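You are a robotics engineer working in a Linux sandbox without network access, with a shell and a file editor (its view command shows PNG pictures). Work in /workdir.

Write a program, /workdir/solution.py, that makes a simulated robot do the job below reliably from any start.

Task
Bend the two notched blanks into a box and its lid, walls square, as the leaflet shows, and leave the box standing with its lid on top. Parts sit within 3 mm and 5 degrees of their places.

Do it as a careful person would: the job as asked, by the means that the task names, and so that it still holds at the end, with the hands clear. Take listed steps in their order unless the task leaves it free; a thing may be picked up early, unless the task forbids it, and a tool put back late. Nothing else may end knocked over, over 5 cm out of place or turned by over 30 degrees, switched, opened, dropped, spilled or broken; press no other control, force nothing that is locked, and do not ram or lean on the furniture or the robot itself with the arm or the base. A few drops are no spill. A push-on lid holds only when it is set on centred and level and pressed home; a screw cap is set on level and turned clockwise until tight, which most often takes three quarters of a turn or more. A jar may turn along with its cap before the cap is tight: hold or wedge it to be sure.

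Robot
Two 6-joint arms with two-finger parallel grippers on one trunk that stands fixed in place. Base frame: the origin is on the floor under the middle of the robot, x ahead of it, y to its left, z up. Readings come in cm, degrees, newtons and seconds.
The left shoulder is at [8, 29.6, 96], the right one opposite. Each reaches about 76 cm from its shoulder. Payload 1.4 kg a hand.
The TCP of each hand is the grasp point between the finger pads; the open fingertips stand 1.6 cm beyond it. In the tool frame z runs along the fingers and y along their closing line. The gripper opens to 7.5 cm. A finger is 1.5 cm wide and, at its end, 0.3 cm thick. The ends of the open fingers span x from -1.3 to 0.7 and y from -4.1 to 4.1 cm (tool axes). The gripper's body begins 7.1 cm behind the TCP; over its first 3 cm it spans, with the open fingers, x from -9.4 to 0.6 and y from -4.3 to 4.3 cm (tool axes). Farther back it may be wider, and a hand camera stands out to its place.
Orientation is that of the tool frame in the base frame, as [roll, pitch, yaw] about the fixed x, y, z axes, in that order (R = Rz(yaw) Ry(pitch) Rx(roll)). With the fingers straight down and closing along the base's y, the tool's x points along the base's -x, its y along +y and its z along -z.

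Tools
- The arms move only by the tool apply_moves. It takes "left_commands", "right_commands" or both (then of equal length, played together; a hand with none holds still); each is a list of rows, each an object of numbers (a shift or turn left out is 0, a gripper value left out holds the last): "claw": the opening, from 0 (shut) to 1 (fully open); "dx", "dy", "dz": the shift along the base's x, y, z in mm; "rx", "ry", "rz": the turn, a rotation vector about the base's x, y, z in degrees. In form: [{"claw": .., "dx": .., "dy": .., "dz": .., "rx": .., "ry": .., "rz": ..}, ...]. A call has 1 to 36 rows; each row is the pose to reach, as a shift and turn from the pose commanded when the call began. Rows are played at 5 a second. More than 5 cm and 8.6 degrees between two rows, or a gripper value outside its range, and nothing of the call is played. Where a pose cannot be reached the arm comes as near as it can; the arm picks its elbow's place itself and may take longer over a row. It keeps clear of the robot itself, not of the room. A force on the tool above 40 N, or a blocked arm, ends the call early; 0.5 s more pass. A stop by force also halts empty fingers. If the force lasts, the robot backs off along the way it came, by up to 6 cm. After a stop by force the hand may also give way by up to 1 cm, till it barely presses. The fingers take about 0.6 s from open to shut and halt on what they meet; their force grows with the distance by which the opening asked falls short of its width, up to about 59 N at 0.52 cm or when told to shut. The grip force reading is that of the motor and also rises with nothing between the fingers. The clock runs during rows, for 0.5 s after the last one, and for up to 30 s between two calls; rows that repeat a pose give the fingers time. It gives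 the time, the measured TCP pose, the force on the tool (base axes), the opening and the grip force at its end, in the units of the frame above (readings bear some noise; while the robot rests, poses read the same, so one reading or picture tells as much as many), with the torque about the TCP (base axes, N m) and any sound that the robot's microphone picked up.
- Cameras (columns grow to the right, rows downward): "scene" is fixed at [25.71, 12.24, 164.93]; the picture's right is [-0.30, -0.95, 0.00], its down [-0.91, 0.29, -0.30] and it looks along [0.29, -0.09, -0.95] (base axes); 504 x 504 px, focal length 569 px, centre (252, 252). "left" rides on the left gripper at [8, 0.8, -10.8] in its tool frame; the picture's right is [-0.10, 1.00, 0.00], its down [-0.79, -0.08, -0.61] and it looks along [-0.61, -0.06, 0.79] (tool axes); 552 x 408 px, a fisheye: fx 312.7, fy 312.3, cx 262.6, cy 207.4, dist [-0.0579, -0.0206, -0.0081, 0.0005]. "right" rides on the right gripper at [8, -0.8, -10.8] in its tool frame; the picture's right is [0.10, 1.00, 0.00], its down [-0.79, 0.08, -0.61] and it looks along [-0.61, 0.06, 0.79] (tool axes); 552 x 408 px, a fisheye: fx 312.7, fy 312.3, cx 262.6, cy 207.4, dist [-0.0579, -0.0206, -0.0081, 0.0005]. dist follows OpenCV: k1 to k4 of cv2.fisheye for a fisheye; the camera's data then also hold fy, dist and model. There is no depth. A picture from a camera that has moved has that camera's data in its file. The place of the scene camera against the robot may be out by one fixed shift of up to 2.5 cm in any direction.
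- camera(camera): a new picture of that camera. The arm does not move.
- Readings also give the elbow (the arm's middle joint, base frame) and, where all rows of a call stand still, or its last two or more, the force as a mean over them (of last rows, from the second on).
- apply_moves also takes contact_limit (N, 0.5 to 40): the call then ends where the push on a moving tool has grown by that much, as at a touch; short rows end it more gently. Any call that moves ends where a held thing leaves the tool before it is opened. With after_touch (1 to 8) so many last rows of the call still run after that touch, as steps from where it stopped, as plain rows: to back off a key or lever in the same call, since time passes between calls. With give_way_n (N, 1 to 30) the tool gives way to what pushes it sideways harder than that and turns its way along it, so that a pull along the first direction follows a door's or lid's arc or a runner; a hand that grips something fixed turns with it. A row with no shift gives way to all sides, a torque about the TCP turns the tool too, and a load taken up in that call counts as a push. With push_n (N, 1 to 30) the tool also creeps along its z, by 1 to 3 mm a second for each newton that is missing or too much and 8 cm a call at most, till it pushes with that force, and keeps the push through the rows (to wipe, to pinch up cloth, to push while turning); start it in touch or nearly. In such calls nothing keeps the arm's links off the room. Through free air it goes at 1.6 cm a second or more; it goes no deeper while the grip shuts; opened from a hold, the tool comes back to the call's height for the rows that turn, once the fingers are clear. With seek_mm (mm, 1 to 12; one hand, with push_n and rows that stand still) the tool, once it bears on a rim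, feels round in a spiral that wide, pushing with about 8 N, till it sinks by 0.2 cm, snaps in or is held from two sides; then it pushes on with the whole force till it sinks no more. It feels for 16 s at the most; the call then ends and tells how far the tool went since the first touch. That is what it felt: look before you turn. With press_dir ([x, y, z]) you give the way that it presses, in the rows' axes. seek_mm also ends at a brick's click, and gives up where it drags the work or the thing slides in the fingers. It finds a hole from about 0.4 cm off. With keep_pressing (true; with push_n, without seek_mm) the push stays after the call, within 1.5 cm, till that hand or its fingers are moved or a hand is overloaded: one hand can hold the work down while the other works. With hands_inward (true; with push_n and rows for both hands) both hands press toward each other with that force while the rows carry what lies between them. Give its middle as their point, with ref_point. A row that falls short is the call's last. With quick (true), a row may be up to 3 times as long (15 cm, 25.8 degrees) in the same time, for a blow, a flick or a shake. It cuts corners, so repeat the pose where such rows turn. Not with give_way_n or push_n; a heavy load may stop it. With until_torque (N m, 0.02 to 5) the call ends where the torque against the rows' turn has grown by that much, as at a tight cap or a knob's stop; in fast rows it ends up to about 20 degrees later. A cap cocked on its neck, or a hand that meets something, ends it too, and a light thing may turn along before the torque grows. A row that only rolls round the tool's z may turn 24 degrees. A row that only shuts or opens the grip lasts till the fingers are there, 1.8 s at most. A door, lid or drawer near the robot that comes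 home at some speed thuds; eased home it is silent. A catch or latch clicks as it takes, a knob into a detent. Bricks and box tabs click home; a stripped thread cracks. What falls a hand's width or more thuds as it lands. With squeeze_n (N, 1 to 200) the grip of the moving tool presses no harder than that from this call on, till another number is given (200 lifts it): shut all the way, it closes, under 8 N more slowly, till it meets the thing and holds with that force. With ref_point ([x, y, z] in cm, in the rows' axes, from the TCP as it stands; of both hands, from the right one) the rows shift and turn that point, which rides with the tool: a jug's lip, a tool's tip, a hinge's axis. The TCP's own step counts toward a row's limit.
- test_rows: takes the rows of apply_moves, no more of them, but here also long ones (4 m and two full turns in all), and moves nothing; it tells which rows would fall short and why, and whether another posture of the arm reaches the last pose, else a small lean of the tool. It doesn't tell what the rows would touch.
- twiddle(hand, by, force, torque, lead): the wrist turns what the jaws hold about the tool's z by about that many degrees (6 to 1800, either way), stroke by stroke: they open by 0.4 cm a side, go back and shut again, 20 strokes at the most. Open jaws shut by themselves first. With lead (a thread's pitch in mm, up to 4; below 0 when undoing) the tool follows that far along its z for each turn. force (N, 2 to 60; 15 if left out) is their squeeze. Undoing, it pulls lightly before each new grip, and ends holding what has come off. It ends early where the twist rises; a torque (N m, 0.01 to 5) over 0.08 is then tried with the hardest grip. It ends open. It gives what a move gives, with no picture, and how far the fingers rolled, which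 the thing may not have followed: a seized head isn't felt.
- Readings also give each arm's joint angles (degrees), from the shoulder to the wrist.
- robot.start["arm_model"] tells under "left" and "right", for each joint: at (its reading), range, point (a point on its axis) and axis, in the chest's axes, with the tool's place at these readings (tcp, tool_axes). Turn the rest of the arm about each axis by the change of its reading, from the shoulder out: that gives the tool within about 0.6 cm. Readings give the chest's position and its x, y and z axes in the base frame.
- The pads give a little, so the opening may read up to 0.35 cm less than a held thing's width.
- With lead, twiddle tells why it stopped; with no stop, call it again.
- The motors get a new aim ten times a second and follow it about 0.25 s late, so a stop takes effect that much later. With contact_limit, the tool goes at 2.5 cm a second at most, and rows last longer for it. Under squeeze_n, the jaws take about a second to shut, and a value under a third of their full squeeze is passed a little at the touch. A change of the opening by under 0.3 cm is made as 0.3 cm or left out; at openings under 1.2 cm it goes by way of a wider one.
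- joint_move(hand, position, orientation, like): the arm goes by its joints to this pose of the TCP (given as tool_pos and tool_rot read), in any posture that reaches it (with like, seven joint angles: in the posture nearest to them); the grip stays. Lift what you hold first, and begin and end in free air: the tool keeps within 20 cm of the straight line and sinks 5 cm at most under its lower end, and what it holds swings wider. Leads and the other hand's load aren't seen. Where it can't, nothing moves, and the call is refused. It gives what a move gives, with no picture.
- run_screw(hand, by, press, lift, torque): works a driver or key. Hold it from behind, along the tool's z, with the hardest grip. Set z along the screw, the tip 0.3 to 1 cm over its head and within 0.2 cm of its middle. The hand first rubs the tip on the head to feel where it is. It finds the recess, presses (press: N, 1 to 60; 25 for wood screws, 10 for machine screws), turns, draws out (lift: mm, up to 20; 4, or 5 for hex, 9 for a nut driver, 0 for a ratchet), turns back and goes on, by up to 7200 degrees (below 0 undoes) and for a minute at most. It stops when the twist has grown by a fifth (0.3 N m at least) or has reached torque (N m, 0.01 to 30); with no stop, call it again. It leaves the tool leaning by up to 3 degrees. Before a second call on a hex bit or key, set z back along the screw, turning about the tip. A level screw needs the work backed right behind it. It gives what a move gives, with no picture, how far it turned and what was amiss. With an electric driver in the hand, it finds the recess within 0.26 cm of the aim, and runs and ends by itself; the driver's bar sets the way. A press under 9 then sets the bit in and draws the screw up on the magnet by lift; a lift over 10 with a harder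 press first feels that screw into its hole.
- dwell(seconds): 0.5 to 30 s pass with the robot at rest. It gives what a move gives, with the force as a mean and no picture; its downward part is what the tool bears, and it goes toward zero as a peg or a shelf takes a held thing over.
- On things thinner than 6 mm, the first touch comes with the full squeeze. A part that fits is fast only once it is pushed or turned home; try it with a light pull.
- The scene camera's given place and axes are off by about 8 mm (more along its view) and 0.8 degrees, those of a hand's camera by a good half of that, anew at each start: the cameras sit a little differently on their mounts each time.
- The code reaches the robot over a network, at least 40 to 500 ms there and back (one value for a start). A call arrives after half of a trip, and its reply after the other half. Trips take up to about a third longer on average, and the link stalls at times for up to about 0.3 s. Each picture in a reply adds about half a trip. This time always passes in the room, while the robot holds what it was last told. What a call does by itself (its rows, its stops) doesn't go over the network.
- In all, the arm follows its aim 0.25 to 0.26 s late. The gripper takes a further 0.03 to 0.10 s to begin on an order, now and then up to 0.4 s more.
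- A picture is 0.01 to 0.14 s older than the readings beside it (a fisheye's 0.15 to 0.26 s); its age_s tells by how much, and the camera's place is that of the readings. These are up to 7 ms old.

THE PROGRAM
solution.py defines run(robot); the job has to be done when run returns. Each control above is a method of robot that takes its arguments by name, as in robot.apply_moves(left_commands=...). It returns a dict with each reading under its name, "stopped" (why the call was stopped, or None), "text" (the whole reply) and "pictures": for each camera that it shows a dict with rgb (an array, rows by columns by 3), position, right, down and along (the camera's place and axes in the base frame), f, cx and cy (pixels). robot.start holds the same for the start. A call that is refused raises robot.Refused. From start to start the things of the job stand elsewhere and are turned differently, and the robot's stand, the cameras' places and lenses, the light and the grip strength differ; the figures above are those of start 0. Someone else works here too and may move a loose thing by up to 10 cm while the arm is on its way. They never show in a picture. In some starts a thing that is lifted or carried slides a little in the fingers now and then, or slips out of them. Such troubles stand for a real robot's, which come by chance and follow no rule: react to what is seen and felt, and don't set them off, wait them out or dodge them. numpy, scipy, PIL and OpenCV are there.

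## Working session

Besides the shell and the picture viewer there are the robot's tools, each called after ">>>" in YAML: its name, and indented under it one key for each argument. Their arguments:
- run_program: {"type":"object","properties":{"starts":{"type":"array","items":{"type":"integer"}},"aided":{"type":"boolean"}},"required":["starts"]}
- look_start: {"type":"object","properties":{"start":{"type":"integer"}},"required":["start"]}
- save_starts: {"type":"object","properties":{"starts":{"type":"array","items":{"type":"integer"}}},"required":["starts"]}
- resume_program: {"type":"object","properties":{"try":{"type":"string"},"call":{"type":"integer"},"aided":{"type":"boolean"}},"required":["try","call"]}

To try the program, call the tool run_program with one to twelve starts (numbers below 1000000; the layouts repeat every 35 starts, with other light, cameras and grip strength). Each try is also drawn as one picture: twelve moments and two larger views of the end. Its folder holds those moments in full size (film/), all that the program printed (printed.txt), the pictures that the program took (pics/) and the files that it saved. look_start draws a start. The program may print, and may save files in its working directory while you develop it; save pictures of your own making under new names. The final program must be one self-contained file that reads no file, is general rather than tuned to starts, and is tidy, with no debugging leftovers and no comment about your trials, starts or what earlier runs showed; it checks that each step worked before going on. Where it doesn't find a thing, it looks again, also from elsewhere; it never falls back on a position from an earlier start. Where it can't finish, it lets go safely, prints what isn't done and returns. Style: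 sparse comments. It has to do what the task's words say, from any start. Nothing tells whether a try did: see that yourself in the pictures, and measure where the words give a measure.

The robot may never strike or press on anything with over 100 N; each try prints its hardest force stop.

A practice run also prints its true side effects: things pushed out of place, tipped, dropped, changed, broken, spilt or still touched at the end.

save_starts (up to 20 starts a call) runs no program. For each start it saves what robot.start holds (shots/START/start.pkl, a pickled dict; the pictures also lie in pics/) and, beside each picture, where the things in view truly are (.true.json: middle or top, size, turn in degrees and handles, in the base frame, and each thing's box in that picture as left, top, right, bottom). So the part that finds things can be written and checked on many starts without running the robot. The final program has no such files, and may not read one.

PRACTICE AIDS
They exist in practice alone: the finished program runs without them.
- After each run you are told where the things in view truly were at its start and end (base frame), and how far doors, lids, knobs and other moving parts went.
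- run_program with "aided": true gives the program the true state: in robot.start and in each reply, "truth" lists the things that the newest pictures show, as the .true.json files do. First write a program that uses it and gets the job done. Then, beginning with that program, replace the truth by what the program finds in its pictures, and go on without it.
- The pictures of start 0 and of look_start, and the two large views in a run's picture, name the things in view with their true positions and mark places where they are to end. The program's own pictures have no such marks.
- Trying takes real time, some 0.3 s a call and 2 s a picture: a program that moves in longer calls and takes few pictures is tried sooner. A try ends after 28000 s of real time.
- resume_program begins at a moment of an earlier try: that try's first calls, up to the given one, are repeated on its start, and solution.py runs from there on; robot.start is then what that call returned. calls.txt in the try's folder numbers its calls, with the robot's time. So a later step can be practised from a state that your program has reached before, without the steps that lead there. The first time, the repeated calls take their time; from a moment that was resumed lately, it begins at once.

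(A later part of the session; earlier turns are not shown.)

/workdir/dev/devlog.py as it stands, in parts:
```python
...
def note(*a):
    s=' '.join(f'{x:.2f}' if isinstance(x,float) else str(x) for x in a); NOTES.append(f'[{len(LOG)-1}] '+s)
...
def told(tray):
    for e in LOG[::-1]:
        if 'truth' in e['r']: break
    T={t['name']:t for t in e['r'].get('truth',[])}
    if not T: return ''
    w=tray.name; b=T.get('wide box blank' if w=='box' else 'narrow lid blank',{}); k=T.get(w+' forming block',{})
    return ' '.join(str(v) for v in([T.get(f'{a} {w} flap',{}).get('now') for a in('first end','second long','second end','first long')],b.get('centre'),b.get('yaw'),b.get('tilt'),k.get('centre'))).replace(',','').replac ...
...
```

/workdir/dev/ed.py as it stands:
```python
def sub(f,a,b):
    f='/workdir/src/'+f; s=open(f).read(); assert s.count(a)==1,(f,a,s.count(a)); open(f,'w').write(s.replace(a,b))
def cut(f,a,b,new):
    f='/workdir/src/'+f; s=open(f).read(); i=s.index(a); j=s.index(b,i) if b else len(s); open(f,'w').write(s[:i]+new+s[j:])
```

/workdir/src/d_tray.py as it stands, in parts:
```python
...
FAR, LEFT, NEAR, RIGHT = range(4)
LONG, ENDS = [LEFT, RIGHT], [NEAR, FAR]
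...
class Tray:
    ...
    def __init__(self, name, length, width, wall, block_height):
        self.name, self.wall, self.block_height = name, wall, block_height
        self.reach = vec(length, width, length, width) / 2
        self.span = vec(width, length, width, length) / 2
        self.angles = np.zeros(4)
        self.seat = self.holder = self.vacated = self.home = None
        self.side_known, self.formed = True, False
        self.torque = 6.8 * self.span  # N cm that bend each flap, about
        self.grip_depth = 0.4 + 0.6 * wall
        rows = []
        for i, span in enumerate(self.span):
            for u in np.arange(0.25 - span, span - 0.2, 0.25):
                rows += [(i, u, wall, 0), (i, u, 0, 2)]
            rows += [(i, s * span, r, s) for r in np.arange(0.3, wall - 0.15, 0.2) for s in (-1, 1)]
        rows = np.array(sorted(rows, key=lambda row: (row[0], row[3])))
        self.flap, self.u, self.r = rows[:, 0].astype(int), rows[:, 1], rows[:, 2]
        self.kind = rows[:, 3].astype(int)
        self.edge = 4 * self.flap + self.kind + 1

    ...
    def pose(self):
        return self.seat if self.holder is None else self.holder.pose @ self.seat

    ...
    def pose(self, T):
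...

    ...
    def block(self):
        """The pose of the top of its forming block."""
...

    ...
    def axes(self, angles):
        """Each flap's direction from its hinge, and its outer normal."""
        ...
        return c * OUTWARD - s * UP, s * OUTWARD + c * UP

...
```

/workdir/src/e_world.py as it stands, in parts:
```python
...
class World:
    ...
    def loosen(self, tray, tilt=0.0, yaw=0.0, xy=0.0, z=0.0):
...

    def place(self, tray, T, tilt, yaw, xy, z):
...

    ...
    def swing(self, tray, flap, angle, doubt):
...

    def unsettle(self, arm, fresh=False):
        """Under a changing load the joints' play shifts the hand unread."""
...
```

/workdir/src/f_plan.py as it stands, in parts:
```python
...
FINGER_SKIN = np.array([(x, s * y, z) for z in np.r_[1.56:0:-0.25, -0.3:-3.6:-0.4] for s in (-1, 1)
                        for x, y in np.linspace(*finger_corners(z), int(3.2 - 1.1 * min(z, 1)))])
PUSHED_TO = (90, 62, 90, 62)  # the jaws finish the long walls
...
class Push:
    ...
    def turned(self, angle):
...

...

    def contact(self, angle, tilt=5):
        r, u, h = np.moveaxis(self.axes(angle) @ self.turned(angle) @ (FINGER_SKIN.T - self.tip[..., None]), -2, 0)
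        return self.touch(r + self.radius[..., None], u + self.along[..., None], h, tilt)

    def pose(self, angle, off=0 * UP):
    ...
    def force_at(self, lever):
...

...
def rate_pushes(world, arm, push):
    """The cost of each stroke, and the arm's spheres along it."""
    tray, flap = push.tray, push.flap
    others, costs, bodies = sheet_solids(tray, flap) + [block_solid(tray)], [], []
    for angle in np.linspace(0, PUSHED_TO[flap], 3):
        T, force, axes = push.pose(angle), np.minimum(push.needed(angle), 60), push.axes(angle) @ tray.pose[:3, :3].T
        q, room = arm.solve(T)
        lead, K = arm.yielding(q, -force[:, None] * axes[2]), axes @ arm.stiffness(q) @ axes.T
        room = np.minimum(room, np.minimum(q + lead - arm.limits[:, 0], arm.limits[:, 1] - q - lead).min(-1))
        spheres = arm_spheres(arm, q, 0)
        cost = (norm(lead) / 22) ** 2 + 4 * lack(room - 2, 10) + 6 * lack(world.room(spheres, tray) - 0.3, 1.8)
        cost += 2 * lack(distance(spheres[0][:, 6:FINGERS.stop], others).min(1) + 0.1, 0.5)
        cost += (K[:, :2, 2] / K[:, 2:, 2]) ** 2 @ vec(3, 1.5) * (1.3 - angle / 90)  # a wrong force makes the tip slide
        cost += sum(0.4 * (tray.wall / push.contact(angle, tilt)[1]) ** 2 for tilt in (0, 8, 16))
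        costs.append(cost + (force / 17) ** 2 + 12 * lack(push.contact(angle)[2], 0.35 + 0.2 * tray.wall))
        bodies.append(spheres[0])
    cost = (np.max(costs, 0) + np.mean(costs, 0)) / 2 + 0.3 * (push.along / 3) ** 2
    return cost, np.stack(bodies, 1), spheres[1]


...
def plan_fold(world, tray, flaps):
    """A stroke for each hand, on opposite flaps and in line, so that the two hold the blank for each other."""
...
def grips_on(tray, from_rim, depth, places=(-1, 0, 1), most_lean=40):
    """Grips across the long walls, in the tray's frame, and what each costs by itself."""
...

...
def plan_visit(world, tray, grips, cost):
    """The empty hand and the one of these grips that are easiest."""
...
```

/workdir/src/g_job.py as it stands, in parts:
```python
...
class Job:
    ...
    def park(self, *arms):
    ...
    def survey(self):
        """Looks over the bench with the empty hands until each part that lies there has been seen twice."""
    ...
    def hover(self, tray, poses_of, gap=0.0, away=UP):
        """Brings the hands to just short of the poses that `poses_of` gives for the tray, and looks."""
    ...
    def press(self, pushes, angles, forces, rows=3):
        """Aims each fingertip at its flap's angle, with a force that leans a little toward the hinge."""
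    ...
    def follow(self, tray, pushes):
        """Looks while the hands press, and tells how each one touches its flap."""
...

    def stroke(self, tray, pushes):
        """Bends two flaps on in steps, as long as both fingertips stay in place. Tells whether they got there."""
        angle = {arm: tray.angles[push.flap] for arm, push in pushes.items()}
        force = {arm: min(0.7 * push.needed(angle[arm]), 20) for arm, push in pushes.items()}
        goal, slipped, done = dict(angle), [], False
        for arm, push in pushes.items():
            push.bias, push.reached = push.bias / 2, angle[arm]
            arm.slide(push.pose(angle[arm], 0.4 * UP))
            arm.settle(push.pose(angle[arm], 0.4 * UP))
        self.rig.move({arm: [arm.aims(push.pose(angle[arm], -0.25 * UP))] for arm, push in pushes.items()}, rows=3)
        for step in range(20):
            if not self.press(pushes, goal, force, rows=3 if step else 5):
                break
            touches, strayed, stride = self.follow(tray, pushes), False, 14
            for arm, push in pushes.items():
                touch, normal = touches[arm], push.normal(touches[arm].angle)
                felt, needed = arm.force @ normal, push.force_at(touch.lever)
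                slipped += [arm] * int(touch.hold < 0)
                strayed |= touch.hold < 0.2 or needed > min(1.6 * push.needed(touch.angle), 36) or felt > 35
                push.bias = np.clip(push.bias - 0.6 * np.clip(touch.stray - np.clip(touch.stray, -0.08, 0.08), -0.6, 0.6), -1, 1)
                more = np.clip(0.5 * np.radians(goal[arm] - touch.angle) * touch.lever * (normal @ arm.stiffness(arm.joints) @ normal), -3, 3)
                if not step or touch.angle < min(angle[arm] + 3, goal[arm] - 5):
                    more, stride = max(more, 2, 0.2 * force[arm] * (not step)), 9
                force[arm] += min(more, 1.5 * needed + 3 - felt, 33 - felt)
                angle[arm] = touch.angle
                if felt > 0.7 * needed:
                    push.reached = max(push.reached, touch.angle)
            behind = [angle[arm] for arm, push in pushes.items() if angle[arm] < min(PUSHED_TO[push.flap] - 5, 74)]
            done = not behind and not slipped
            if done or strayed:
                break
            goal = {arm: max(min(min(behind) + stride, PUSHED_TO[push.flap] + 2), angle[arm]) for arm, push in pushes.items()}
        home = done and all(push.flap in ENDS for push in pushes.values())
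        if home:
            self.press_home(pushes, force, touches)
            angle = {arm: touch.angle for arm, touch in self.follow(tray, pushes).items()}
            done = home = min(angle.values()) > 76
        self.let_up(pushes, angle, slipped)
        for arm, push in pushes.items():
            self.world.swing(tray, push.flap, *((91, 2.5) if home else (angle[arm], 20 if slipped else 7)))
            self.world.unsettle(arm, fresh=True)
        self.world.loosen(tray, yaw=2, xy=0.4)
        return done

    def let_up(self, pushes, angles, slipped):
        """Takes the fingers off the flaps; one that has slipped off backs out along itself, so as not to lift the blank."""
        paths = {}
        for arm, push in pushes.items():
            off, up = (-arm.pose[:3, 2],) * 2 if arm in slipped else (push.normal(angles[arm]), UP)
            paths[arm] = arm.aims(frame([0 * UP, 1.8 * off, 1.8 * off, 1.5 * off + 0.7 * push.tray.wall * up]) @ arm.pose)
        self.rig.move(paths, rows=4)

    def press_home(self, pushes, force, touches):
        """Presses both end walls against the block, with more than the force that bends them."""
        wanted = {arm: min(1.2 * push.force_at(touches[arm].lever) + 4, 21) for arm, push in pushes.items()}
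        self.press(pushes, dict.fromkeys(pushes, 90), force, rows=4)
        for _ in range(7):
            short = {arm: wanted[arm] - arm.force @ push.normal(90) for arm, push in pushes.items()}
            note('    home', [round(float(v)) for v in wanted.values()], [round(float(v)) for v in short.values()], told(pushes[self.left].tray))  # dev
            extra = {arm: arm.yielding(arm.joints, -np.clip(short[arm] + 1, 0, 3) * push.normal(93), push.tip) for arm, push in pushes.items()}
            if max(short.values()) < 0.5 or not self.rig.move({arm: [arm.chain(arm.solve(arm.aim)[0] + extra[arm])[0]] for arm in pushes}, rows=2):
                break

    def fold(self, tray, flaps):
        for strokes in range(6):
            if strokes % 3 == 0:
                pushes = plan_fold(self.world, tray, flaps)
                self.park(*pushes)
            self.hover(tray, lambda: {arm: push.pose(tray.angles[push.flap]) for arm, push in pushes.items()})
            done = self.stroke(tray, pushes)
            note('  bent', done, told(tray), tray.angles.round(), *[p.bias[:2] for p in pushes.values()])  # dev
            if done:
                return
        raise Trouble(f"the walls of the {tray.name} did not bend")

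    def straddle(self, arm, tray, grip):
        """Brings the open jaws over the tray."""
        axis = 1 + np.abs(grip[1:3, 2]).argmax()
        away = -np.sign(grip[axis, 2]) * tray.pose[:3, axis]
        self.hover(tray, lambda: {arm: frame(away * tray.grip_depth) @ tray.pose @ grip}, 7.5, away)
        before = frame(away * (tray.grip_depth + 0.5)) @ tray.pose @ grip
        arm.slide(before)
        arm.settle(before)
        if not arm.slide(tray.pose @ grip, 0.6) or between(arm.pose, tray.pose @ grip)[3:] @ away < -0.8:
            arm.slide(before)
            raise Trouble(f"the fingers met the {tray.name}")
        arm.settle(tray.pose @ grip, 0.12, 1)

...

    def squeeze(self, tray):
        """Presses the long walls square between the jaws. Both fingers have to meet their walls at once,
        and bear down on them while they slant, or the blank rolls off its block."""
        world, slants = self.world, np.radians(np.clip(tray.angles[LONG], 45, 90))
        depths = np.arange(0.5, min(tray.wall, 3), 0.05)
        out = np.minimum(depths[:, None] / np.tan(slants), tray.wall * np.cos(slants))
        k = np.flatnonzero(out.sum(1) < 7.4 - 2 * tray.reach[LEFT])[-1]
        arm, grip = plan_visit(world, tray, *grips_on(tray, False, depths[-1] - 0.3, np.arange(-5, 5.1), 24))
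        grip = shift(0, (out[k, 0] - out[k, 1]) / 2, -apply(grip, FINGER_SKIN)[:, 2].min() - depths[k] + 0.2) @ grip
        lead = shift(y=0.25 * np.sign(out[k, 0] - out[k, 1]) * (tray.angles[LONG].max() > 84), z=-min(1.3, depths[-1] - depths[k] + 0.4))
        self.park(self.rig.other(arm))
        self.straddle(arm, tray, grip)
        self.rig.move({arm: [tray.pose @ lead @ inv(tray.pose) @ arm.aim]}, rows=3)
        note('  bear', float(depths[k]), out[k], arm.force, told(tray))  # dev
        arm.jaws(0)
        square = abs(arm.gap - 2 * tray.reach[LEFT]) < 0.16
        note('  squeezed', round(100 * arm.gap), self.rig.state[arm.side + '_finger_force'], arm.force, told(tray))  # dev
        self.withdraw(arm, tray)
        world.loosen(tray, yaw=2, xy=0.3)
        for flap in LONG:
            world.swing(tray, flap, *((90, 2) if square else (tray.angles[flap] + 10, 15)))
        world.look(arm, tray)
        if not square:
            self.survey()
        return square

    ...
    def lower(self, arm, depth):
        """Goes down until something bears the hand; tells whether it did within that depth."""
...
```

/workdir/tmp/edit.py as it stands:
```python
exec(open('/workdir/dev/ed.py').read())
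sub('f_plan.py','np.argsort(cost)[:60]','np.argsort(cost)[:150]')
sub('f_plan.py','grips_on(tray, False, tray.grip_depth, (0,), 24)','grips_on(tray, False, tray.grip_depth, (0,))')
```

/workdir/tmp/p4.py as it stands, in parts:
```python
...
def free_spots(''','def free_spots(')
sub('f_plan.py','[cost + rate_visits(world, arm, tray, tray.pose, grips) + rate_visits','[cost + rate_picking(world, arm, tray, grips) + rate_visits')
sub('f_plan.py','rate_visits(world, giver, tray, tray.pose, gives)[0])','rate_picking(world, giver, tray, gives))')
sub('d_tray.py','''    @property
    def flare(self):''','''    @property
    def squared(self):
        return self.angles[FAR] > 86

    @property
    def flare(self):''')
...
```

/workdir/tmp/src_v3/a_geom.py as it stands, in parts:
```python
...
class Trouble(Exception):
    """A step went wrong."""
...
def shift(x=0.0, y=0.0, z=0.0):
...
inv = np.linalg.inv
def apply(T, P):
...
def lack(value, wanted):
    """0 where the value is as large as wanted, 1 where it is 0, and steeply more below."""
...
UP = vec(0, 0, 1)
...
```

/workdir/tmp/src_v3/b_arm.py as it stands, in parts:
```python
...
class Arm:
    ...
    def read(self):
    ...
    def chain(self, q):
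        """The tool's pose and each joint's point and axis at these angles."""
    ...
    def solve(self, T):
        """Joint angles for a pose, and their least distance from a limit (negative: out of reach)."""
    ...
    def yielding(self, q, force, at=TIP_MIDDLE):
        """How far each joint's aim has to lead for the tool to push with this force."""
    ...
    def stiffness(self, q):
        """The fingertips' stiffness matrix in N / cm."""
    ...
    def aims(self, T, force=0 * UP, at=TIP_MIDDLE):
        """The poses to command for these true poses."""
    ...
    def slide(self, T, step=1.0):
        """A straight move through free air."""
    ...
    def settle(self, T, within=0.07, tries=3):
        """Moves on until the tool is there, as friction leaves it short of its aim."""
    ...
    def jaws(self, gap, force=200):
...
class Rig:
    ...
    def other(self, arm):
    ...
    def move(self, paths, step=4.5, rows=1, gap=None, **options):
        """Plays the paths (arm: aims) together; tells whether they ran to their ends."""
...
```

```bash
cd /workdir; sed -n 331,600p src/g_job.py; cat dev/devlog.py; cat dev/x1.py; cat dev/show.sh
```

```text
            self.withdraw(arm, tray)
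            raise Trouble(f"the {arm.side} hand missed the {tray.name}")

    def grasp(self, arm, tray, grip):
        self.clasp(arm, tray, grip, GENTLE)
        self.world.hand_over(tray, arm)

    def pick(self, tray, arm, grip):
        """Lifts the tray clear of what it lies on. Tilted or clamped, it would jam on its block."""
        self.park(self.rig.other(arm))
        self.grasp(arm, tray, grip)
        top, step = apply(tray.pose, tray.hull())[:, 2].max(), (tray.wall + 2.5) * UP
        for _ in range(4):
            arm.slide(frame(step) @ arm.pose, 0.4)
            self.check_grip(arm)
            self.see_grip(arm)
            clear = apply(tray.pose, tray.hull())[:, 2].min() - top
            note('  picked', float(clear), arm.force, told(tray))  # dev
            if clear > 0.8:
                return arm.jaws(0, FIRM if tray is self.lid and not tray.rim_up else GENTLE)
            step = UP * (2 - clear) - np.sign(tray.pose[2, 0]) * tray.pose[:3, 0] * (1, 1, 0)  # toward the end that has hooked
        self.lower(arm, 8)
        self.release(arm, tray)
        raise Trouble(f"the {tray.name} does not come free")

    def lower(self, arm, depth):
        """Goes down until something bears the hand; tells whether it did within that depth."""
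        for _ in range(int(depth / 0.25) + 1):
            if not self.rig.move({arm: [shift(z=-0.25) @ arm.aim]}) or arm.force[2] > 5:
                self.check_grip(arm)
                return True
        return False

    def release(self, arm, tray):
        self.world.hand_over(tray, None)
        self.withdraw(arm, tray)

    def set_down(self, tray, spot):
        arm, world = tray.holder, self.world
        self.park(self.rig.other(arm))
        self.travel(arm, shift(z=2.5) @ spot @ inv(tray.seat))
        self.see_grip(arm)
        arm.slide(shift(z=1) @ spot @ inv(tray.seat))
        arm.settle(shift(z=1) @ spot @ inv(tray.seat), 0.15)
        self.check_grip(arm)
        if not self.lower(arm, 3.5):
            raise Trouble(f"nothing bears the {tray.name}")
        note('  landed', arm.force, between(spot, tray.pose), told(tray))  # dev
        world.hand_over(tray, None)
        world.place(tray, frame([*tray.pose[:2, 3], spot[2, 3]], spot[:3, :3]), 0.3, 3, 0.6, 0.4)
        self.withdraw(arm, tray)
        if not world.look(arm, tray):
            raise Trouble(f"the {tray.name} is not where it was set down")
        note('  set down', tray.pose[:3, 3], heading(tray.pose), told(tray))  # dev

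    def move_aside(self, tray):
        """Stands the tray on a free part of the bench, the same side up."""
        if tray.holder is None:
            self.pick(tray, *plan_carrying(self.world, tray)[:2])
        self.set_down(tray, plan_carrying(self.world, tray)[2])

    def turn_over(self, tray):
        """One hand passes the tray to the other, which sets it down the other way up."""
        if tray.holder is None:
            self.pick(tray, *plan_turn(self.world, tray)[:2])
        giver, give, meet, take, spot = plan_turn(self.world, tray)
        taker = self.rig.other(giver)
        note('turn', giver.side, meet[:3, 3], spot[:3, 3], heading(spot))  # dev
        self.park(taker)
        self.travel(giver, meet @ give)
        self.see_grip(giver)
        self.grasp(taker, tray, take)
        self.withdraw(giver, tray)
        self.park(giver)
        self.check_grip(taker)
        self.see_grip(taker)
        self.set_down(tray, spot)

    def feel_side(self, tray):
        """Finds out which side of a fallen tray is up, by whether the shut fingers sink into it."""
        arm, grip = plan_visit(self.world, tray, *grips_on(tray, tray.rim_up, -0.6, (0,), 16))
        self.park(self.rig.other(arm))
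        self.hover(tray, lambda: {arm: tray.pose @ grip})
        arm.slide(tray.pose @ grip)
        if self.lower(arm, 1.9) == tray.rim_up:
            tray.pose = tray.pose @ tray.face(True)
        tray.side_known = True
        arm.slide(shift(z=4) @ arm.pose)
        note('  felt', tray.name, tray.rim_up, told(tray))  # dev

    def tip_over(self, tray):
        """Pinches a tray that lies on a long wall, and leans it over until it falls flat."""
        arm, grip, leant = plan_tipping(self.world, tray)
        self.park(self.rig.other(arm))
        self.straddle(arm, tray, grip)
        arm.jaws(0, GENTLE / 2)
        arm.slide(shift(z=2) @ arm.pose)
        arm.slide(leant @ grip)
        arm.jaws(tray.wall + 1.5)
        arm.slide(arm.pose @ shift(z=-tray.grip_depth - 2))
        tray.pose, tray.side_known = leant, False
        self.retreat()
        self.survey()

    def orient(self, tray, rim_up):
        """Gets a tray to lie, or to hang in a hand, with the wanted side up."""
        if tray.holder is None and tray.on_side:
            self.tip_over(tray)
            if tray.on_side:
                raise Trouble(f"the {tray.name} lies on its side")
        if not tray.side_known:
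            self.feel_side(tray)
        if tray.rim_up != rim_up:
            self.turn_over(tray)

    def cover(self):
        """Hooks one corner of the tilted lid over the box, and draws the box along while levelling the lid."""
        world, box, lid = self.world, self.box, self.lid
        if lid.holder is None:
            self.pick(lid, *plan_covering(world)[:2])
        arm, _, way, steps = plan_covering(world)
        self.park(self.rig.other(arm))

        def hand(step):
            return lid_seat(box.pose @ way, box) @ step @ inv(lid.seat)

        seen = []
        for step in steps[:len(APPROACH)]:
            self.travel(arm, hand(step))
            self.see_grip(arm)
            world.loosen(box, yaw=0.5, xy=0.1)
            seen.append(world.look(arm, box))
            note('  over', seen, world.doubt(arm, box), told(lid)[20:42], told(box)[20:42])  # dev
            if not any(seen) and len(seen) == 2:
                raise Trouble("lost sight of the box")
        for step in steps[len(APPROACH):]:
            arm.slide(hand(step), 0.4)
            arm.settle(hand(step), 0.1, 2)
            self.check_grip(arm)
            note('  entry', between(hand(step), arm.pose), arm.force.round(), told(lid)[20:42], told(box)[20:42])  # dev
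        home = hand(np.eye(4))[2, 3]
        for x, y, yaw in ((0, 0, 0), (0.3, 0.3, 2), (-0.3, 0.3, -2), (-0.3, -0.3, 2), (0.3, -0.3, -2)):
            self.rig.move({arm: [nudge(arm.aim, vec(0, 0, yaw, x, y, 0.3))]})
            self.lower(arm, 3)
            note('  home', float(arm.pose[2, 3] - home), told(lid), told(box))  # dev
            if arm.pose[2, 3] < home + 0.75:
                break
        else:
            arm.slide(shift(z=4) @ arm.pose, 0.4)
            raise Trouble("the lid does not go on")
        self.release(arm, lid)
        world.place(box, frame([*lid.pose[:2, 3], box.pose[2, 3]], box.pose[:3, :3]), 0.3, 3, 0.4, 0.3)
        world.place(lid, lid_seat(box.pose, box), 4, 3, 0.4, 0.7)

    # ---- the whole

    @property
    def box_stands(self):
        box = self.box
        upright = box.holder is None and box.side_known and box.rim_up and slant(box.pose) < 5
        return upright and box.pose[2, 3] < self.world.bench + 1.5

    @property
    def lid_is_on(self):
        rise = self.lid.pose[2, 3] - self.box.pose[2, 3] - self.box.wall
        note('  lid on?', float(rise), slant(self.lid.pose), told(self.lid))  # dev
        return self.box_stands and self.world.covered and slant(self.lid.pose) < 4 and abs(rise) < 0.9

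    def form(self, tray):
        """Bends the long walls, then the end walls, for which the block is turned so that both hands get behind them."""
        for _ in range(3):
            if tray.angles[LONG].min() < 52:
                self.fold(tray, LONG)
            if tray.angles[LONG].min() < 86 and not any(self.squeeze(tray) for _ in range(3)):
                break
            if tray.angles[ENDS].min() < 86:
                if not tray.crosswise:
                    tray.home = tray.pose
                    self.slew(tray)
                self.fold(tray, ENDS)
                self.park(*self.rig.arms)
            self.survey()
            note('formed', tray.name, tray.angles.round(1), told(tray))  # dev
            tray.formed = tray.angles.min() > 86
            if tray.formed:
                return
        raise Trouble(f"the walls of the {tray.name} are not square")

    def assemble(self):
        world, box, lid = self.world, self.box, self.lid

        def awkward():
            return not self.box_stands or rate_covering(world, box.pose @ BOTH_WAYS)[0].min() > 24

        if (lid.holder is not None or world.covered) and awkward():
            self.move_aside(lid)
            self.survey()
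        self.orient(box, True)
        if not self.box_stands:
            self.move_aside(box)
        self.orient(lid, False)
        if not world.covered and lid.holder is None and awkward():
            self.move_aside(box)
        self.cover()
        self.survey()
        if not self.lid_is_on:
            raise Trouble("the lid is not down on the box")

    def work(self):
        if any(arm.mount is None for arm in self.rig.arms):
            self.calibrate()
        self.survey()
        for tray in self.world.trays:
            note(tray.name, tray.pose[:3, 3], heading(tray.pose), tray.angles.round())  # dev
            if not tray.formed:
                self.form(tray)
            if tray.vacated is None and tray.home is not None and tray.crosswise:
                self.slew(tray)
        if not self.lid_is_on:
            self.assemble()
        self.park(*self.rig.arms)

    def retreat(self):
        for arm in self.rig.arms:
            with suppress(Trouble):
                self.check_grip(arm)
            if arm.pose[2, 3] < self.world.bench + 12:
                arm.slide(shift(z=3) @ arm.pose)
        for arm in sorted(self.rig.arms, key=lambda arm: self.world.load(arm) is not None):
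            self.park(arm)

    def give_up(self):
        """Puts down what the hands hold: on a free spot, or else on its block."""
        for tray in self.world.trays:
            arm = tray.holder
            with suppress(*self.troubles):
                if arm is not None:
                    self.set_down(tray, plan_carrying(self.world, tray)[2])
            with suppress(*self.troubles):
                if tray.holder is not None:
                    self.travel(arm, frame(tray.block[:3, 3] + 8 * UP) @ turn(y=-12) @ DOWN)
                    self.lower(arm, 13)
                    self.release(arm, tray)
        with suppress(*self.troubles):
            self.retreat()

    def run(self):
        for attempt in range(10):
            try:
                if attempt:
                    self.retreat()
                self.work()
                return print("Done: the box stands with its lid on.")
            except self.troubles as trouble:
                print(f"Looking again: {trouble}.")
                note('TROUBLE', trouble, told(self.box), '|', told(self.lid))  # dev
        self.give_up()
        unbent = [f"the walls of the {tray.name} are not all bent square" for tray in self.world.trays if tray.angles.min() < 85]
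        print("Not done:", "; ".join(unbent + ["the lid is not seen to be on the standing box"]))


def run(robot):
    Job(robot).run()


# ---- development only
import pickle, traceback
np.set_printoptions(precision=2, suppress=True, linewidth=170)
LOG=[]; NOTES=[]
def note(*a):
    s=' '.join(f'{x:.2f}' if isinstance(x,float) else str(x) for x in a); NOTES.append(f'[{len(LOG)-1}] '+s)
def keep(**k): LOG[-1].setdefault('keep',[]).append(k)
def _strip(r): return {k:({c:{a:b for a,b in p.items() if a!='rgb'} for c,p in v.items()} if k=='pictures' else v) for k,v in r.items()}
class Proxy:
    def __init__(s,r): s._r=r; s.start=r.start; s.Refused=r.Refused; LOG.append(dict(name='start',kw={},r=_strip(r.start)))
    def __getattr__(s,n):
        def f(**kw):
            r=getattr(s._r,n)(**kw); LOG.append(dict(name=n,kw=kw,r=_strip(r)))
            if r.get('stopped'): note('STOPPED',r['stopped'][:150])
            for k in r:
                if 'out of reach' in k or 'sound' in k or 'hear' in k: note('!!',k,r[k])
            return r
        return f
def truth(name):
    for t in LOG[-1]['r'].get('truth',[]):
        if t['name']==name: return t
def flaps(w):
    return [ (truth(f'{a} {w} flap') or {}).get('now') for a in('first long','second long','first end','second end')]
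def devrun(robot,f):
    try: f(Proxy(robot))
    except Exception: NOTES.append(traceback.format_exc()); print(traceback.format_exc()[-150:])
    pickle.dump(LOG,open('log.pkl','wb')); open('notes.txt','w').write('\n'.join(NOTES)+'\n')
def told(tray):
    for e in LOG[::-1]:
        if 'truth' in e['r']: break
    T={t['name']:t for t in e['r'].get('truth',[])}
    if not T: return ''
    w=tray.name; b=T.get('wide box blank' if w=='box' else 'narrow lid blank',{}); k=T.get(w+' forming block',{})
    return ' '.join(str(v) for v in([T.get(f'{a} {w} flap',{}).get('now') for a in('first end','second long','second end','first long')],b.get('centre'),b.get('yaw'),b.get('tilt'),k.get('centre'))).replace(',','').replace('None','-')
def resumed(robot):
    job=Job(robot)
    for a in job.rig.arms:
        q=np.delete(robot.start[a.side+'_joint angles'],2)
        a.first=np.eye(4); a.first=inv(a.chain(q)[0])@a.reading
    return job
import io, base64, zlib
SNAPS={}
def _dump(o,robot):
    class P(pickle.Pickler):
        def persistent_id(s,x):
            if x is robot: return 'robot'
            if x is robot.Refused: return 'Refused'
            if isinstance(x,type) and globals().get(x.__name__) is x: return 'g:'+x.__name__
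            if isinstance(x,np.ndarray) and x.ndim==3 and x.dtype=='u1': return 'none'
    b=io.BytesIO(); P(b).dump(o); return zlib.compress(b.getvalue(),1)
def restore(robot,data=None):
    class U(pickle.Unpickler):
        def persistent_load(s,k): return robot if k=='robot' else robot.Refused if k=='Refused' else None if k=='none' else globals()[k[2:]]
    return U(io.BytesIO(zlib.decompress(data or base64.b64decode(SNAP)))).load()
def _snapped(name):
    f=getattr(Job,name)
    def g(self,*a):
        try: SNAPS.setdefault((len(LOG)-1,name),_dump((self,a),self.rig.robot))
        except Exception as e: note('nosnap',name,e)
        return f(self,*a)
    setattr(Job,name,g)
for _n in 'form fold stroke press_home squeeze slew pick turn_over cover survey set_down assemble work orient'.split():
    if hasattr(Job,_n): _snapped(_n)
_devrun=devrun
def devrun(robot,f):
    _devrun(robot,f); pickle.dump(SNAPS,open('snaps.pkl','wb'))
def run(robot):
    job,(pushes,force,touches)=restore(robot); rig=job.rig; tray=job.lid
    F=lambda:[round(float(a.force@p.normal(90)),1) for a,p in pushes.items()]
    for want in (19.5,21):
        job.press(pushes,dict.fromkeys(pushes,90),dict.fromkeys(pushes,8),rows=5)
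        for _ in range(9):
            short={a:want-a.force@p.normal(90) for a,p in pushes.items()}
            if max(short.values())<.7: break
            rig.move({a:[a.chain(a.solve(a.aim)[0]+a.yielding(a.joints,-np.clip(short[a],0,3)*p.normal(93),p.tip))[0]] for a,p in pushes.items()},rows=2)
        note('want',want,F(),told(tray))
        P={a:a.pose for a in pushes}
        def go(arms,off,down):
            rig.move({a:a.aims(frame([off*pushes[a].normal(90)-down*UP])@P[a]) for a in arms},rows=5)
            note('  off',off,down,F(),[(a.pose-P[a])[:3,3].round(2) for a,p in pushes.items()],[round(float(a.force[2])) for a in pushes],told(tray))
        go(pushes,1.5,0)
        caught=[a for a,p in pushes.items() if a.force@p.normal(90)<-3.2]
        for down in range(1,9):
            caught=[a for a in caught if (a.pose-P[a])[2,3]>-0.7 and a.force[2]<24]
            if not caught: break
            rig.move({a:a.aims(frame([1.2*pushes[a].normal(90)-min(.3*down,.9)*UP])@P[a],-3*down*UP,pushes[a].tip) for a in caught},rows=3)
            note('  down',down,F(),[(a.pose-P[a])[:3,3].round(2) for a,p in pushes.items()],[round(float(a.force[2])) for a in pushes],told(tray)[:45])
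        go(pushes,1.5,0.6)
        go(pushes,2,0)
        for a in pushes: job.world.unsettle(a,fresh=True)
        job.world.loosen(tray,yaw=1,xy=.3)
        for a in pushes: job.world.look(a,tray)
        for a,p in pushes.items(): a.slide(p.pose(90,.4*UP)); a.settle(p.pose(90,.4*UP))
#!/bin/bash
# usage: show.sh [run] [grep -v pattern]
cd /workdir; r=${1:-$(ls runs | tail -1)}; [ "$r" = "-" ] && r=$(ls runs | tail -1)
grep -Ev "${2:-xxxx}" runs/$r/notes.txt | sed -E 's/\[90, 90, 90, 90\] \[0.1, 0.1, 0.1, 0.1\]//; s/ +/ /g; s/, /,/g; s/\.0\b//g; s/([0-9]\.[0-9])[0-9]\b/\1/g' | cut -c1-${3:-190}
```

```bash
cd /workdir; cp -r src tmp/src_v4; cat > tmp/e1.py <<'E'
exec(open('/workdir/dev/ed.py').read())
sub('d_tray.py','''        self.grip_depth = 0.4 + 0.6 * wall
''','''        self.bearable = np.minimum(2.4 * self.span * wall, 33)  # newtons; pressed harder, a fingertip digs in
        self.grip_depth = 0.4 + 0.6 * wall
''')
sub('f_plan.py','''    def contact(self, angle, tilt=5):
        r, u, h = np.moveaxis(self.axes(angle) @ self.turned(angle) @ (FINGER_SKIN.T - self.tip[..., None]), -2, 0)
        return self.touch(r + self.radius[..., None], u + self.along[..., None], h, tilt)
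''','''    def contact(self, angle, tilt=5, slack=0.2):
        r, u, h = np.moveaxis(self.axes(angle) @ self.turned(angle) @ (FINGER_SKIN.T - self.tip[..., None]), -2, 0)
        return self.touch(r + self.radius[..., None], u + self.along[..., None], h, tilt, slack)
''')
sub('f_plan.py','''        costs.append(cost + (force / 17) ** 2 + 12''','''        cost += 6 * lack(push.contact(angle, slack=0.03)[2], 0.35)
        costs.append(cost + (force / 17) ** 2 + 12''')
cut('g_job.py','    def stroke(self','    def let_up','''    def stroke(self, tray, pushes):
        """Bends two flaps on in steps, as long as both fingertips stay in place. Tells whether they got there."""
        angle = {arm: tray.angles[push.flap] for arm, push in pushes.items()}
        force = {arm: min(0.7 * push.needed(angle[arm]), 20) for arm, push in pushes.items()}
        goal, slipped, done, history = dict(angle), [], False, []
        for arm, push in pushes.items():
            push.bias, push.reached = push.bias / 2, angle[arm]
            arm.slide(push.pose(angle[arm], 0.4 * UP))
            arm.settle(push.pose(angle[arm], 0.4 * UP))
        self.rig.move({arm: [arm.aims(push.pose(angle[arm], -0.25 * UP))] for arm, push in pushes.items()}, rows=3)
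        for step in range(20):
            if not self.press(pushes, goal, force, rows=3 if step else 5):
                break
            touches, strayed, stride = self.follow(tray, pushes), False, 14
            for arm, push in pushes.items():
                touch, normal, most = touches[arm], push.normal(touches[arm].angle), tray.bearable[push.flap]
                felt, needed = arm.force @ normal, push.force_at(touch.lever)
                slipped += [arm] * int(touch.hold < 0)
                strayed |= touch.hold < 0.2 or needed > min(1.6 * push.needed(touch.angle), 1.1 * most) or felt > 35
                push.bias = np.clip(push.bias - 0.6 * np.clip(touch.stray - np.clip(touch.stray, -0.08, 0.08), -0.6, 0.6), -1, 1)
                more = np.clip(0.5 * np.radians(goal[arm] - touch.angle) * touch.lever * (normal @ arm.stiffness(arm.joints) @ normal), -3, 3)
                if not step or touch.angle < min(angle[arm] + 3, goal[arm] - 5):
                    more, stride = max(more, 2, 0.2 * force[arm] * (not step)), 9
                force[arm] += min(more, 1.5 * needed + 3 - felt, most - felt)
                angle[arm] = touch.angle
                if felt > 0.7 * needed:
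                    push.reached = max(push.reached, touch.angle)
            behind = [angle[arm] for arm, push in pushes.items() if angle[arm] < min(PUSHED_TO[push.flap] - 5, 74)]
            done = not behind and not slipped
            history.append(sum(angle.values()))
            stalled = step > 6 and history[-1] < history[-5] + 5
            if done or strayed or stalled:
                tray.bearable = np.minimum(tray.bearable + 1.2 * (stalled and not done), 33)
                break
            goal = {arm: max(min(min(behind) + stride, PUSHED_TO[push.flap] + 2), angle[arm]) for arm, push in pushes.items()}
        home = done and all(push.flap in ENDS for push in pushes.values())
        if home:
            self.press_home(pushes, force, touches)
            angle = {arm: touch.angle for arm, touch in self.follow(tray, pushes).items()}
            done = home = min(angle.values()) > 76
        self.let_up(pushes, angle, slipped)
        for arm, push in pushes.items():
            self.world.swing(tray, push.flap, *((91, 2.5) if home else (angle[arm], 7 if done else 18)))
            self.world.unsettle(arm, fresh=True)
        self.world.loosen(tray, yaw=2, xy=0.4)
        return done

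''')
cut('g_job.py','    def press_home','    def straddle','''    def press_home(self, pushes, force, touches):
        """Presses both end walls against the block, with more than the force that bends them."""
        wanted = {arm: min(1.2 * push.force_at(touches[arm].lever) + 4, push.tray.bearable[push.flap] + 0.7, 21) for arm, push in pushes.items()}
        self.press(pushes, dict.fromkeys(pushes, 90), {arm: min(force[arm], wanted[arm] - 4) for arm in pushes}, rows=4)
        for _ in range(9):
            short = {arm: wanted[arm] - arm.force @ push.normal(90) for arm, push in pushes.items()}
            note('    home', [round(float(v)) for v in wanted.values()], [round(float(v), 1) for v in short.values()], told(pushes[self.left].tray))  # dev
            extra = {arm: arm.yielding(arm.joints, -np.clip(short[arm], 0, 2.5) * push.normal(93), push.tip) for arm, push in pushes.items()}
            if max(short.values()) < 0.7 or not self.rig.move({arm: [arm.chain(arm.solve(arm.aim)[0] + extra[arm])[0]] for arm in pushes}, rows=2):
                break

    def fold(self, tray, flaps):
        for _ in range(5):
            pushes = plan_fold(self.world, tray, flaps)
            self.park(*pushes)
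            self.hover(tray, lambda: {arm: push.pose(tray.angles[push.flap]) for arm, push in pushes.items()})
            done = self.stroke(tray, pushes)
            note('  bent', done, told(tray), tray.angles.round(), *[p.bias[:2] for p in pushes.values()])  # dev
            if done:
                return
            self.park(*pushes)
            self.survey()
        raise Trouble(f"the walls of the {tray.name} did not bend")

''')
E
python3 tmp/e1.py; grep -n "bent" runs/03[23]*/notes.txt | cut -c1-170
```

```text
runs/032_start1/notes.txt:50:[56]   bent True  [-0. 64. -0. 60.] [0. 0.] [-0.04  0.  ]
runs/032_start1/notes.txt:110:[135]   bent True  [91. 89. 91. 96.] [ 0.05 -0.1 ] [ 0.04 -0.54]
runs/032_start1/notes.txt:173:[212]   bent True [0.0 73.2 0.0 62.6] [51.6 -11.9 79.0] 29.0 180 [51.5 -12.0 77.5] [ 0. 64. -0. 62.] [0.01 0.05] [-0.11  0.01]
runs/032_start1/notes.txt:244:[296]   bent True [91.5 89.2 87.4 91.8] [51.9 -12.7 79.6] 83.0 175 [51.9 -12.7 77.5] [91. 89. 91. 90.] [0. 0.] [ 0.   -0.12]
runs/033_start3/notes.txt:50:[56]   bent True  [-0. 60. -0. 65.] [0. 0.] [0.06 0.09]
runs/033_start3/notes.txt:108:[128]   bent True  [91. 89. 91. 90.] [ 0.16 -0.01] [ 0.07 -0.04]
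runs/033_start3/notes.txt:136:[177]   bent False [0.0 0.1 0.0 0.0] [46.8 0.2 79.0] -37.0 180 [46.6 0.0 77.5] [-0. 17.  0. 21.] [-0.03 -0.08] [-0.36  0.2 ]
runs/033_start3/notes.txt:149:[201]   bent False [0.0 0.5 0.0 0.1] [46.8 0.2 79.0] -37.0 180 [46.6 0.0 77.5] [-0. 19.  0.  0.] [-0.02 -0.04] [-0.55  0.31]
runs/033_start3/notes.txt:158:[220]   bent False [0.0 0.6 0.0 0.2] [47.0 0.4 79.1] -36.0 180 [46.6 0.0 77.5] [-0. 36.  0.  8.] [-0.17 -0.02] [-0.63  0.41]
runs/033_start3/notes.txt:200:[265]   bent False [0.0 35.5 0.0 44.2] [46.6 0.0 79.0] -38.0 180 - [-0. 36.  0. 57.] [0. 0.] [0.36 0.07]
runs/033_start3/notes.txt:209:[283]   bent False [0.0 35.6 0.0 44.2] [46.6 0.0 79.0] -38.0 180 - [-0. 40.  0. 58.] [-0.06  0.  ] [0.54 0.39]
runs/033_start3/notes.txt:216:[297]   bent False [0.0 35.7 0.0 44.2] [46.6 -0.1 79.1] -38.0 180 - [-0. 41.  0. 58.] [-0.04  0.  ] [0.63 0.45]
runs/033_start3/notes.txt:259:[346]   bent False  [-0. 64.  0. 51.] [0. 0.] [1.   0.39]
runs/033_start3/notes.txt:268:[362]   bent True [0.0 68.3 0.0 55.9] [46.5 0.0 79.0] -38.0 180 [46.6 0.0 77.5] [-0. 64.  0. 57.] [ 0.12 -0.15] [0.53 0.19]
runs/033_start3/notes.txt:333:[440]   bent True [89.7 89.1 89.5 89.1] [46.8 0.3 81.0] -86.0 179 [46.8 0.3 77.5] [91. 90. 91. 89.] [ 0.  -0.1] [0.06 0.  ]
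runs/033_start6/notes.txt:52:[56]   bent True [0.0 66.7 0.0 56.4] [42.4 7.9 80.4] -15.0 180 [42.4 8.0 78.2] [-0. 66. -0. 61.] [0. 0.] [-0.13  0.01]
runs/033_start6/notes.txt:109:[133]   bent True [90.6 89.9 91.0 91.3] [45.3 12.7 80.5] -74.0 180 [45.3 12.7 78.2] [91. 90. 91. 91.] [0.12 0.  ] [-0.11  0.  ]
runs/033_start6/notes.txt:188:[217]   bent True [0.0 74.4 0.0 71.1] [48.3 -4.7 79.0] -13.0 180 [48.3 -4.7 77.5] [-0. 73. -0. 63.] [-0.08  0.  ] [0.01 0.  ]
runs/033_start6/notes.txt:261:[306]   bent True [88.0 87.2 91.6 94.0] [45.8 -8.8 79.1] -66.0 178 [45.8 -8.8 77.5] [91. 90. 91. 92.] [ 0.06 -0.73] [ 0.1  -0.65]
runs/033_start8/notes.txt:46:[61]   bent True  [-0. 64. -0. 59.] [0.26 0.  ] [-0.08  0.  ]
runs/033_start8/notes.txt:105:[141]   bent True  [91. 90. 91. 90.] [ 0.13 -0.  ] [0.04 0.17]
runs/033_start8/notes.txt:175:[223]   bent True [0.0 60.8 0.0 56.4] [49.2 -8.0 79.0] -14.0 180 [49.3 -8.0 77.5] [-0. 57. -0. 69.] [0.03 0.32] [-0.03  0.08]
runs/033_start8/notes.txt:240:[305]   bent True [91.8 89.2 86.5 89.2] [49.0 -9.3 79.8] 83.0 174 [49.1 -9.3 77.5] [91. 88. 91. 90.] [0.05 0.01] [ 0.   -0.33]
runs/033_start9/notes.txt:46:[55]   bent True  [ 0. 62. -0. 59.] [0. 0.] [ 0.36 -0.11]
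runs/033_start9/notes.txt:103:[127]   bent True  [91. 90. 91. 90.] [ 0.17 -0.01] [0.1  0.05]
runs/033_start9/notes.txt:171:[208]   bent True [0.0 75.6 0.0 62.9] [52.1 -1.4 79.0] 12.0 180 [52.0 -1.5 77.5] [ 0. 67. -0. 62.] [-0.11  0.  ] [ 0. -0.]
runs/033_start9/notes.txt:239:[294]   bent True [89.3 91.0 90.1 90.0] [51.4 2.9 81.0] 78.0 178 [51.4 2.9 77.5] [91. 90. 91. 90.] [ 0.3  -0.24] [-0.06 -0.24]
```

```bash
cd /workdir; grep -E "bear|squeezed|formed" runs/03[23]*/notes.txt | cut -c1-220; ls runs | tail -20
```

```text
runs/032_start1/notes.txt:[66]   bear 1.85 [0.92 1.06] [-2.14  1.54 12.99] 
runs/032_start1/notes.txt:[67]   squeezed 541 56.00 [-0.18  0.33 11.63] 
runs/032_start1/notes.txt:[145] formed box [89.  88.8 89.3 95.8] 
runs/032_start1/notes.txt:[222]   bear 1.55 [0.77 0.82] [1.75 0.79 6.1 ] [0.0 73.2 0.0 62.6] [51.6 -11.9 79.0] 29.0 180 [51.5 -12.0 77.5]
runs/032_start1/notes.txt:[223]   squeezed 584 56.30 [1.82 0.64 4.8 ] [0.0 89.0 0.0 91.8] [51.7 -11.9 79.1] 29.0 179 [51.5 -12.0 77.5]
runs/032_start1/notes.txt:[306] formed lid [90.4 88.8 88.3 90.3] [91.5 89.2 87.3 91.8] [51.9 -12.7 79.0] 83.0 180 [51.9 -12.7 77.5]
runs/033_start3/notes.txt:[66]   bear 1.90 [1.08 0.88] [ 0.34 -0.45 16.44] 
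runs/033_start3/notes.txt:[67]   squeezed 535 54.40 [-2.72  0.55  5.64] 
runs/033_start3/notes.txt:[138] formed box [89.5 89.7 91.1 90. ] 
runs/033_start3/notes.txt:[370]   bear 1.40 [0.68 0.91] [ 1.52 -1.37 11.98] [0.0 68.3 0.0 55.9] [46.6 0.1 79.0] -38.0 180 -
runs/033_start3/notes.txt:[371]   squeezed 589 53.70 [ 2.61 -2.07 11.09] [0.0 88.8 0.0 88.9] [46.6 0.1 79.0] -38.0 180 -
runs/033_start3/notes.txt:[462] formed lid [90.7 91.3 90.5 88.7] [88.7 89.1 89.5 89.1] [50.9 -3.9 79.4] -117.0 150 [46.8 0.3 77.5]
runs/033_start6/notes.txt:[64]   bear 2.00 [0.9  1.09] [-0.04  0.38 20.3 ] [0.0 66.7 0.0 56.4] [42.4 8.0 80.4] -16.0 180 [42.4 8.0 78.2]
runs/033_start6/notes.txt:[65]   squeezed 541 53.50 [ 0.65 -0.4  17.31] [0.0 89.2 0.0 90.7] [42.4 8.0 80.4] -16.0 180 [42.4 8.0 78.2]
runs/033_start6/notes.txt:[143] formed box [90.1 89.5 89.3 91.3] [90.6 89.9 91.0 91.3] [45.3 12.7 80.5] -74.0 180 [45.3 12.7 78.2]
runs/033_start6/notes.txt:[227]   bear 1.95 [0.61 0.98] [-0.08  0.11  0.77] [0.0 74.4 0.0 71.1] [48.3 -4.7 79.0] -13.0 180 [48.3 -4.7 77.5]
runs/033_start6/notes.txt:[228]   squeezed 582 53.20 [1.88 1.1  1.79] [0.0 87.1 0.0 94.7] [48.3 -4.7 79.2] -12.0 178 [48.3 -4.7 77.5]
runs/033_start6/notes.txt:[316] formed lid [89.7 88.7 90.3 92. ] [88.0 87.2 91.6 94.0] [45.8 -8.8 79.1] -66.0 178 [45.8 -8.8 77.5]
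runs/033_start8/notes.txt:[71]   bear 1.80 [0.88 1.1 ] [ 1.42 -0.54 15.41] 
runs/033_start8/notes.txt:[72]   squeezed 542 52.60 [ 0.41  0.14 12.28] 
runs/033_start8/notes.txt:[151] formed box [89.  89.7 90.3 90.3] 
runs/033_start8/notes.txt:[231]   bear 1.55 [1.01 0.59] [ 2.71  0.87 13.97] [0.0 60.8 0.0 56.4] [49.2 -7.9 79.0] -14.0 180 [49.3 -8.0 77.5]
runs/033_start8/notes.txt:[232]   squeezed 589 53.00 [-1.42 -1.42 12.44] [0.0 88.6 0.0 88.7] [49.2 -8.0 79.0] -14.0 180 [49.3 -8.0 77.5]
runs/033_start9/notes.txt:[63]   bear 1.75 [0.93 1.05] [ 2.8   0.8  17.49] 
runs/033_start9/notes.txt:[64]   squeezed 542 48.90 [-1.12  0.6  12.85] 
runs/033_start9/notes.txt:[137] formed box [91.  90.  90.1 90.8] 
runs/033_start9/notes.txt:[218]   bear 1.65 [0.69 0.87] [-0.21 -0.33  1.03] [0.0 75.6 0.0 62.9] [52.1 -1.4 79.2] 12.0 178 [52.0 -1.5 77.5]
runs/033_start9/notes.txt:[219]   squeezed 586 50.00 [-0.14 -0.05  1.22] [0.0 91.0 0.0 89.8] [52.1 -1.5 79.1] 12.0 180 [52.0 -1.5 77.5]
024_start14
025_start14
026_start14
027_start1
027_start18
027_start8
028_start1
028_start6
028_start8
029_start1
030_start1
031_start1
032_start1
033_start3
033_start6
033_start8
033_start9
034_start9
035_start9
036_start9
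```

```bash
cd /workdir; cat > tmp/e2.py <<'E'
exec(open('/workdir/dev/ed.py').read())
cut('g_job.py','    def squeeze(self','        square = abs(','''    def squeeze(self, tray):
        """Presses the long walls square between the jaws. Both fingers have to meet their walls at once,
        and bear down on them while they slant, or the blank rolls off its block."""
        world, width, deepest = self.world, 2 * tray.reach[LEFT], min(tray.wall, 3)
        out = 1 / np.tan(np.radians(np.clip(tray.angles[LONG], 45, 89)))
        arm, grip = plan_visit(world, tray, *grips_on(tray, False, deepest - 0.3, np.arange(-5, 5.1), 24))
        grip = shift(z=-apply(grip, FINGER_SKIN)[:, 2].min() - 0.4) @ grip
        self.park(self.rig.other(arm))
        for play in (7.5 - width, 1.1, 0.7):
            even = play / 2 * (out[0] - out[1]) / out.sum()
            safe = np.clip(even, 0.25 - play / 2, play / 2 - 0.25)
            if play > 1.1:
                self.straddle(arm, tray, shift(y=safe) @ grip)
            else:
                arm.slide(tray.pose @ shift(y=safe) @ grip)
                arm.jaws(width + play)
            bears = self.lower(arm, deepest - 0.7)
            note('  bear', bears, play, float(apply(inv(tray.pose) @ arm.pose, FINGER_SKIN)[:, 2].min()), tray.angles[LONG], arm.force, told(tray))  # dev
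            if bears:
                break
        self.rig.move({arm: [tray.pose @ shift(y=2 * (even - safe), z=-0.5 * bears) @ inv(tray.pose) @ arm.aim]}, rows=2)
        note('  bear+', arm.force, told(tray))  # dev
        arm.jaws(0)
''')
sub('g_job.py',"square = abs(arm.gap - 2 * tray.reach[LEFT]) < 0.16","square = abs(arm.gap - width) < 0.16")
E
python3 tmp/e2.py; grep -h "  see" runs/03[23]*/notes.txt | python3 -c "
import sys,numpy as np
S=[int(l.split()[4]) for l in sys.stdin]
print(np.histogram(S,[0,50,60,65,70,75,80,85,90,95,101])[0])"; grep -hE "grasp" runs/0[23]*/notes.txt | awk '{print $3}' | sort -n | uniq -c | tr '\n' ' '; sed -n '/formed box/q;p' runs/033_start6/notes.txt | tail -8 | cut -c1-150
```

```text
[138  69  42  23  20  40  67  81 222 607]
      1 grip)       3 line       2 take,       2 5.37       1 5.40       4 5.48       1 5.94       1 5.97       4 521       1 525       3 538       7 541       4 542       1 543       2 544       4 545       3 546       1 548       1 567       1 569       2 587       1 588       1 589       2 590       1 591       2 592       3 594       1 595 [139]   see l box 93 246 chi 1 [-0.1, 0.2, -0.3, 0.2, 0.0, -0.0] [91, 89, 89, 91]
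[139]   see r box 94 304 chi 2 [-0.2, 0.3, 0.1, -0.2, -0.0, -0.1] [90, 89, 89, 91]
[139]   see r lid 89 151 chi 1 [0.1, -0.1, 0.1, 0.0, -0.1, 0.1] [0, 0, 0, 0]
[139]   see l lid 100 228 chi 5 [-0.0, -0.1, 0.0, 0.1, 0.1, -0.1] [0, 0, 0, 0]
[143]   see l box 94 271 chi 2 [-0.3, 0.2, 0.1, -0.0, -0.1, 0.0] [90, 89, 89, 91]
[143]   see r box 97 313 chi 3 [-0.2, 0.3, 0.0, -0.1, 0.1, -0.1] [90, 89, 89, 91]
[143]   see r lid 90 157 chi 3 [0.0, 0.2, -0.2, -0.0, -0.1, 0.0] [0, 0, 0, 0]
[143]   see l lid 100 196 chi 5 [0.1, -0.2, -0.1, 0.0, 0.0, -0.1] [0, 0, 0, 0]
```

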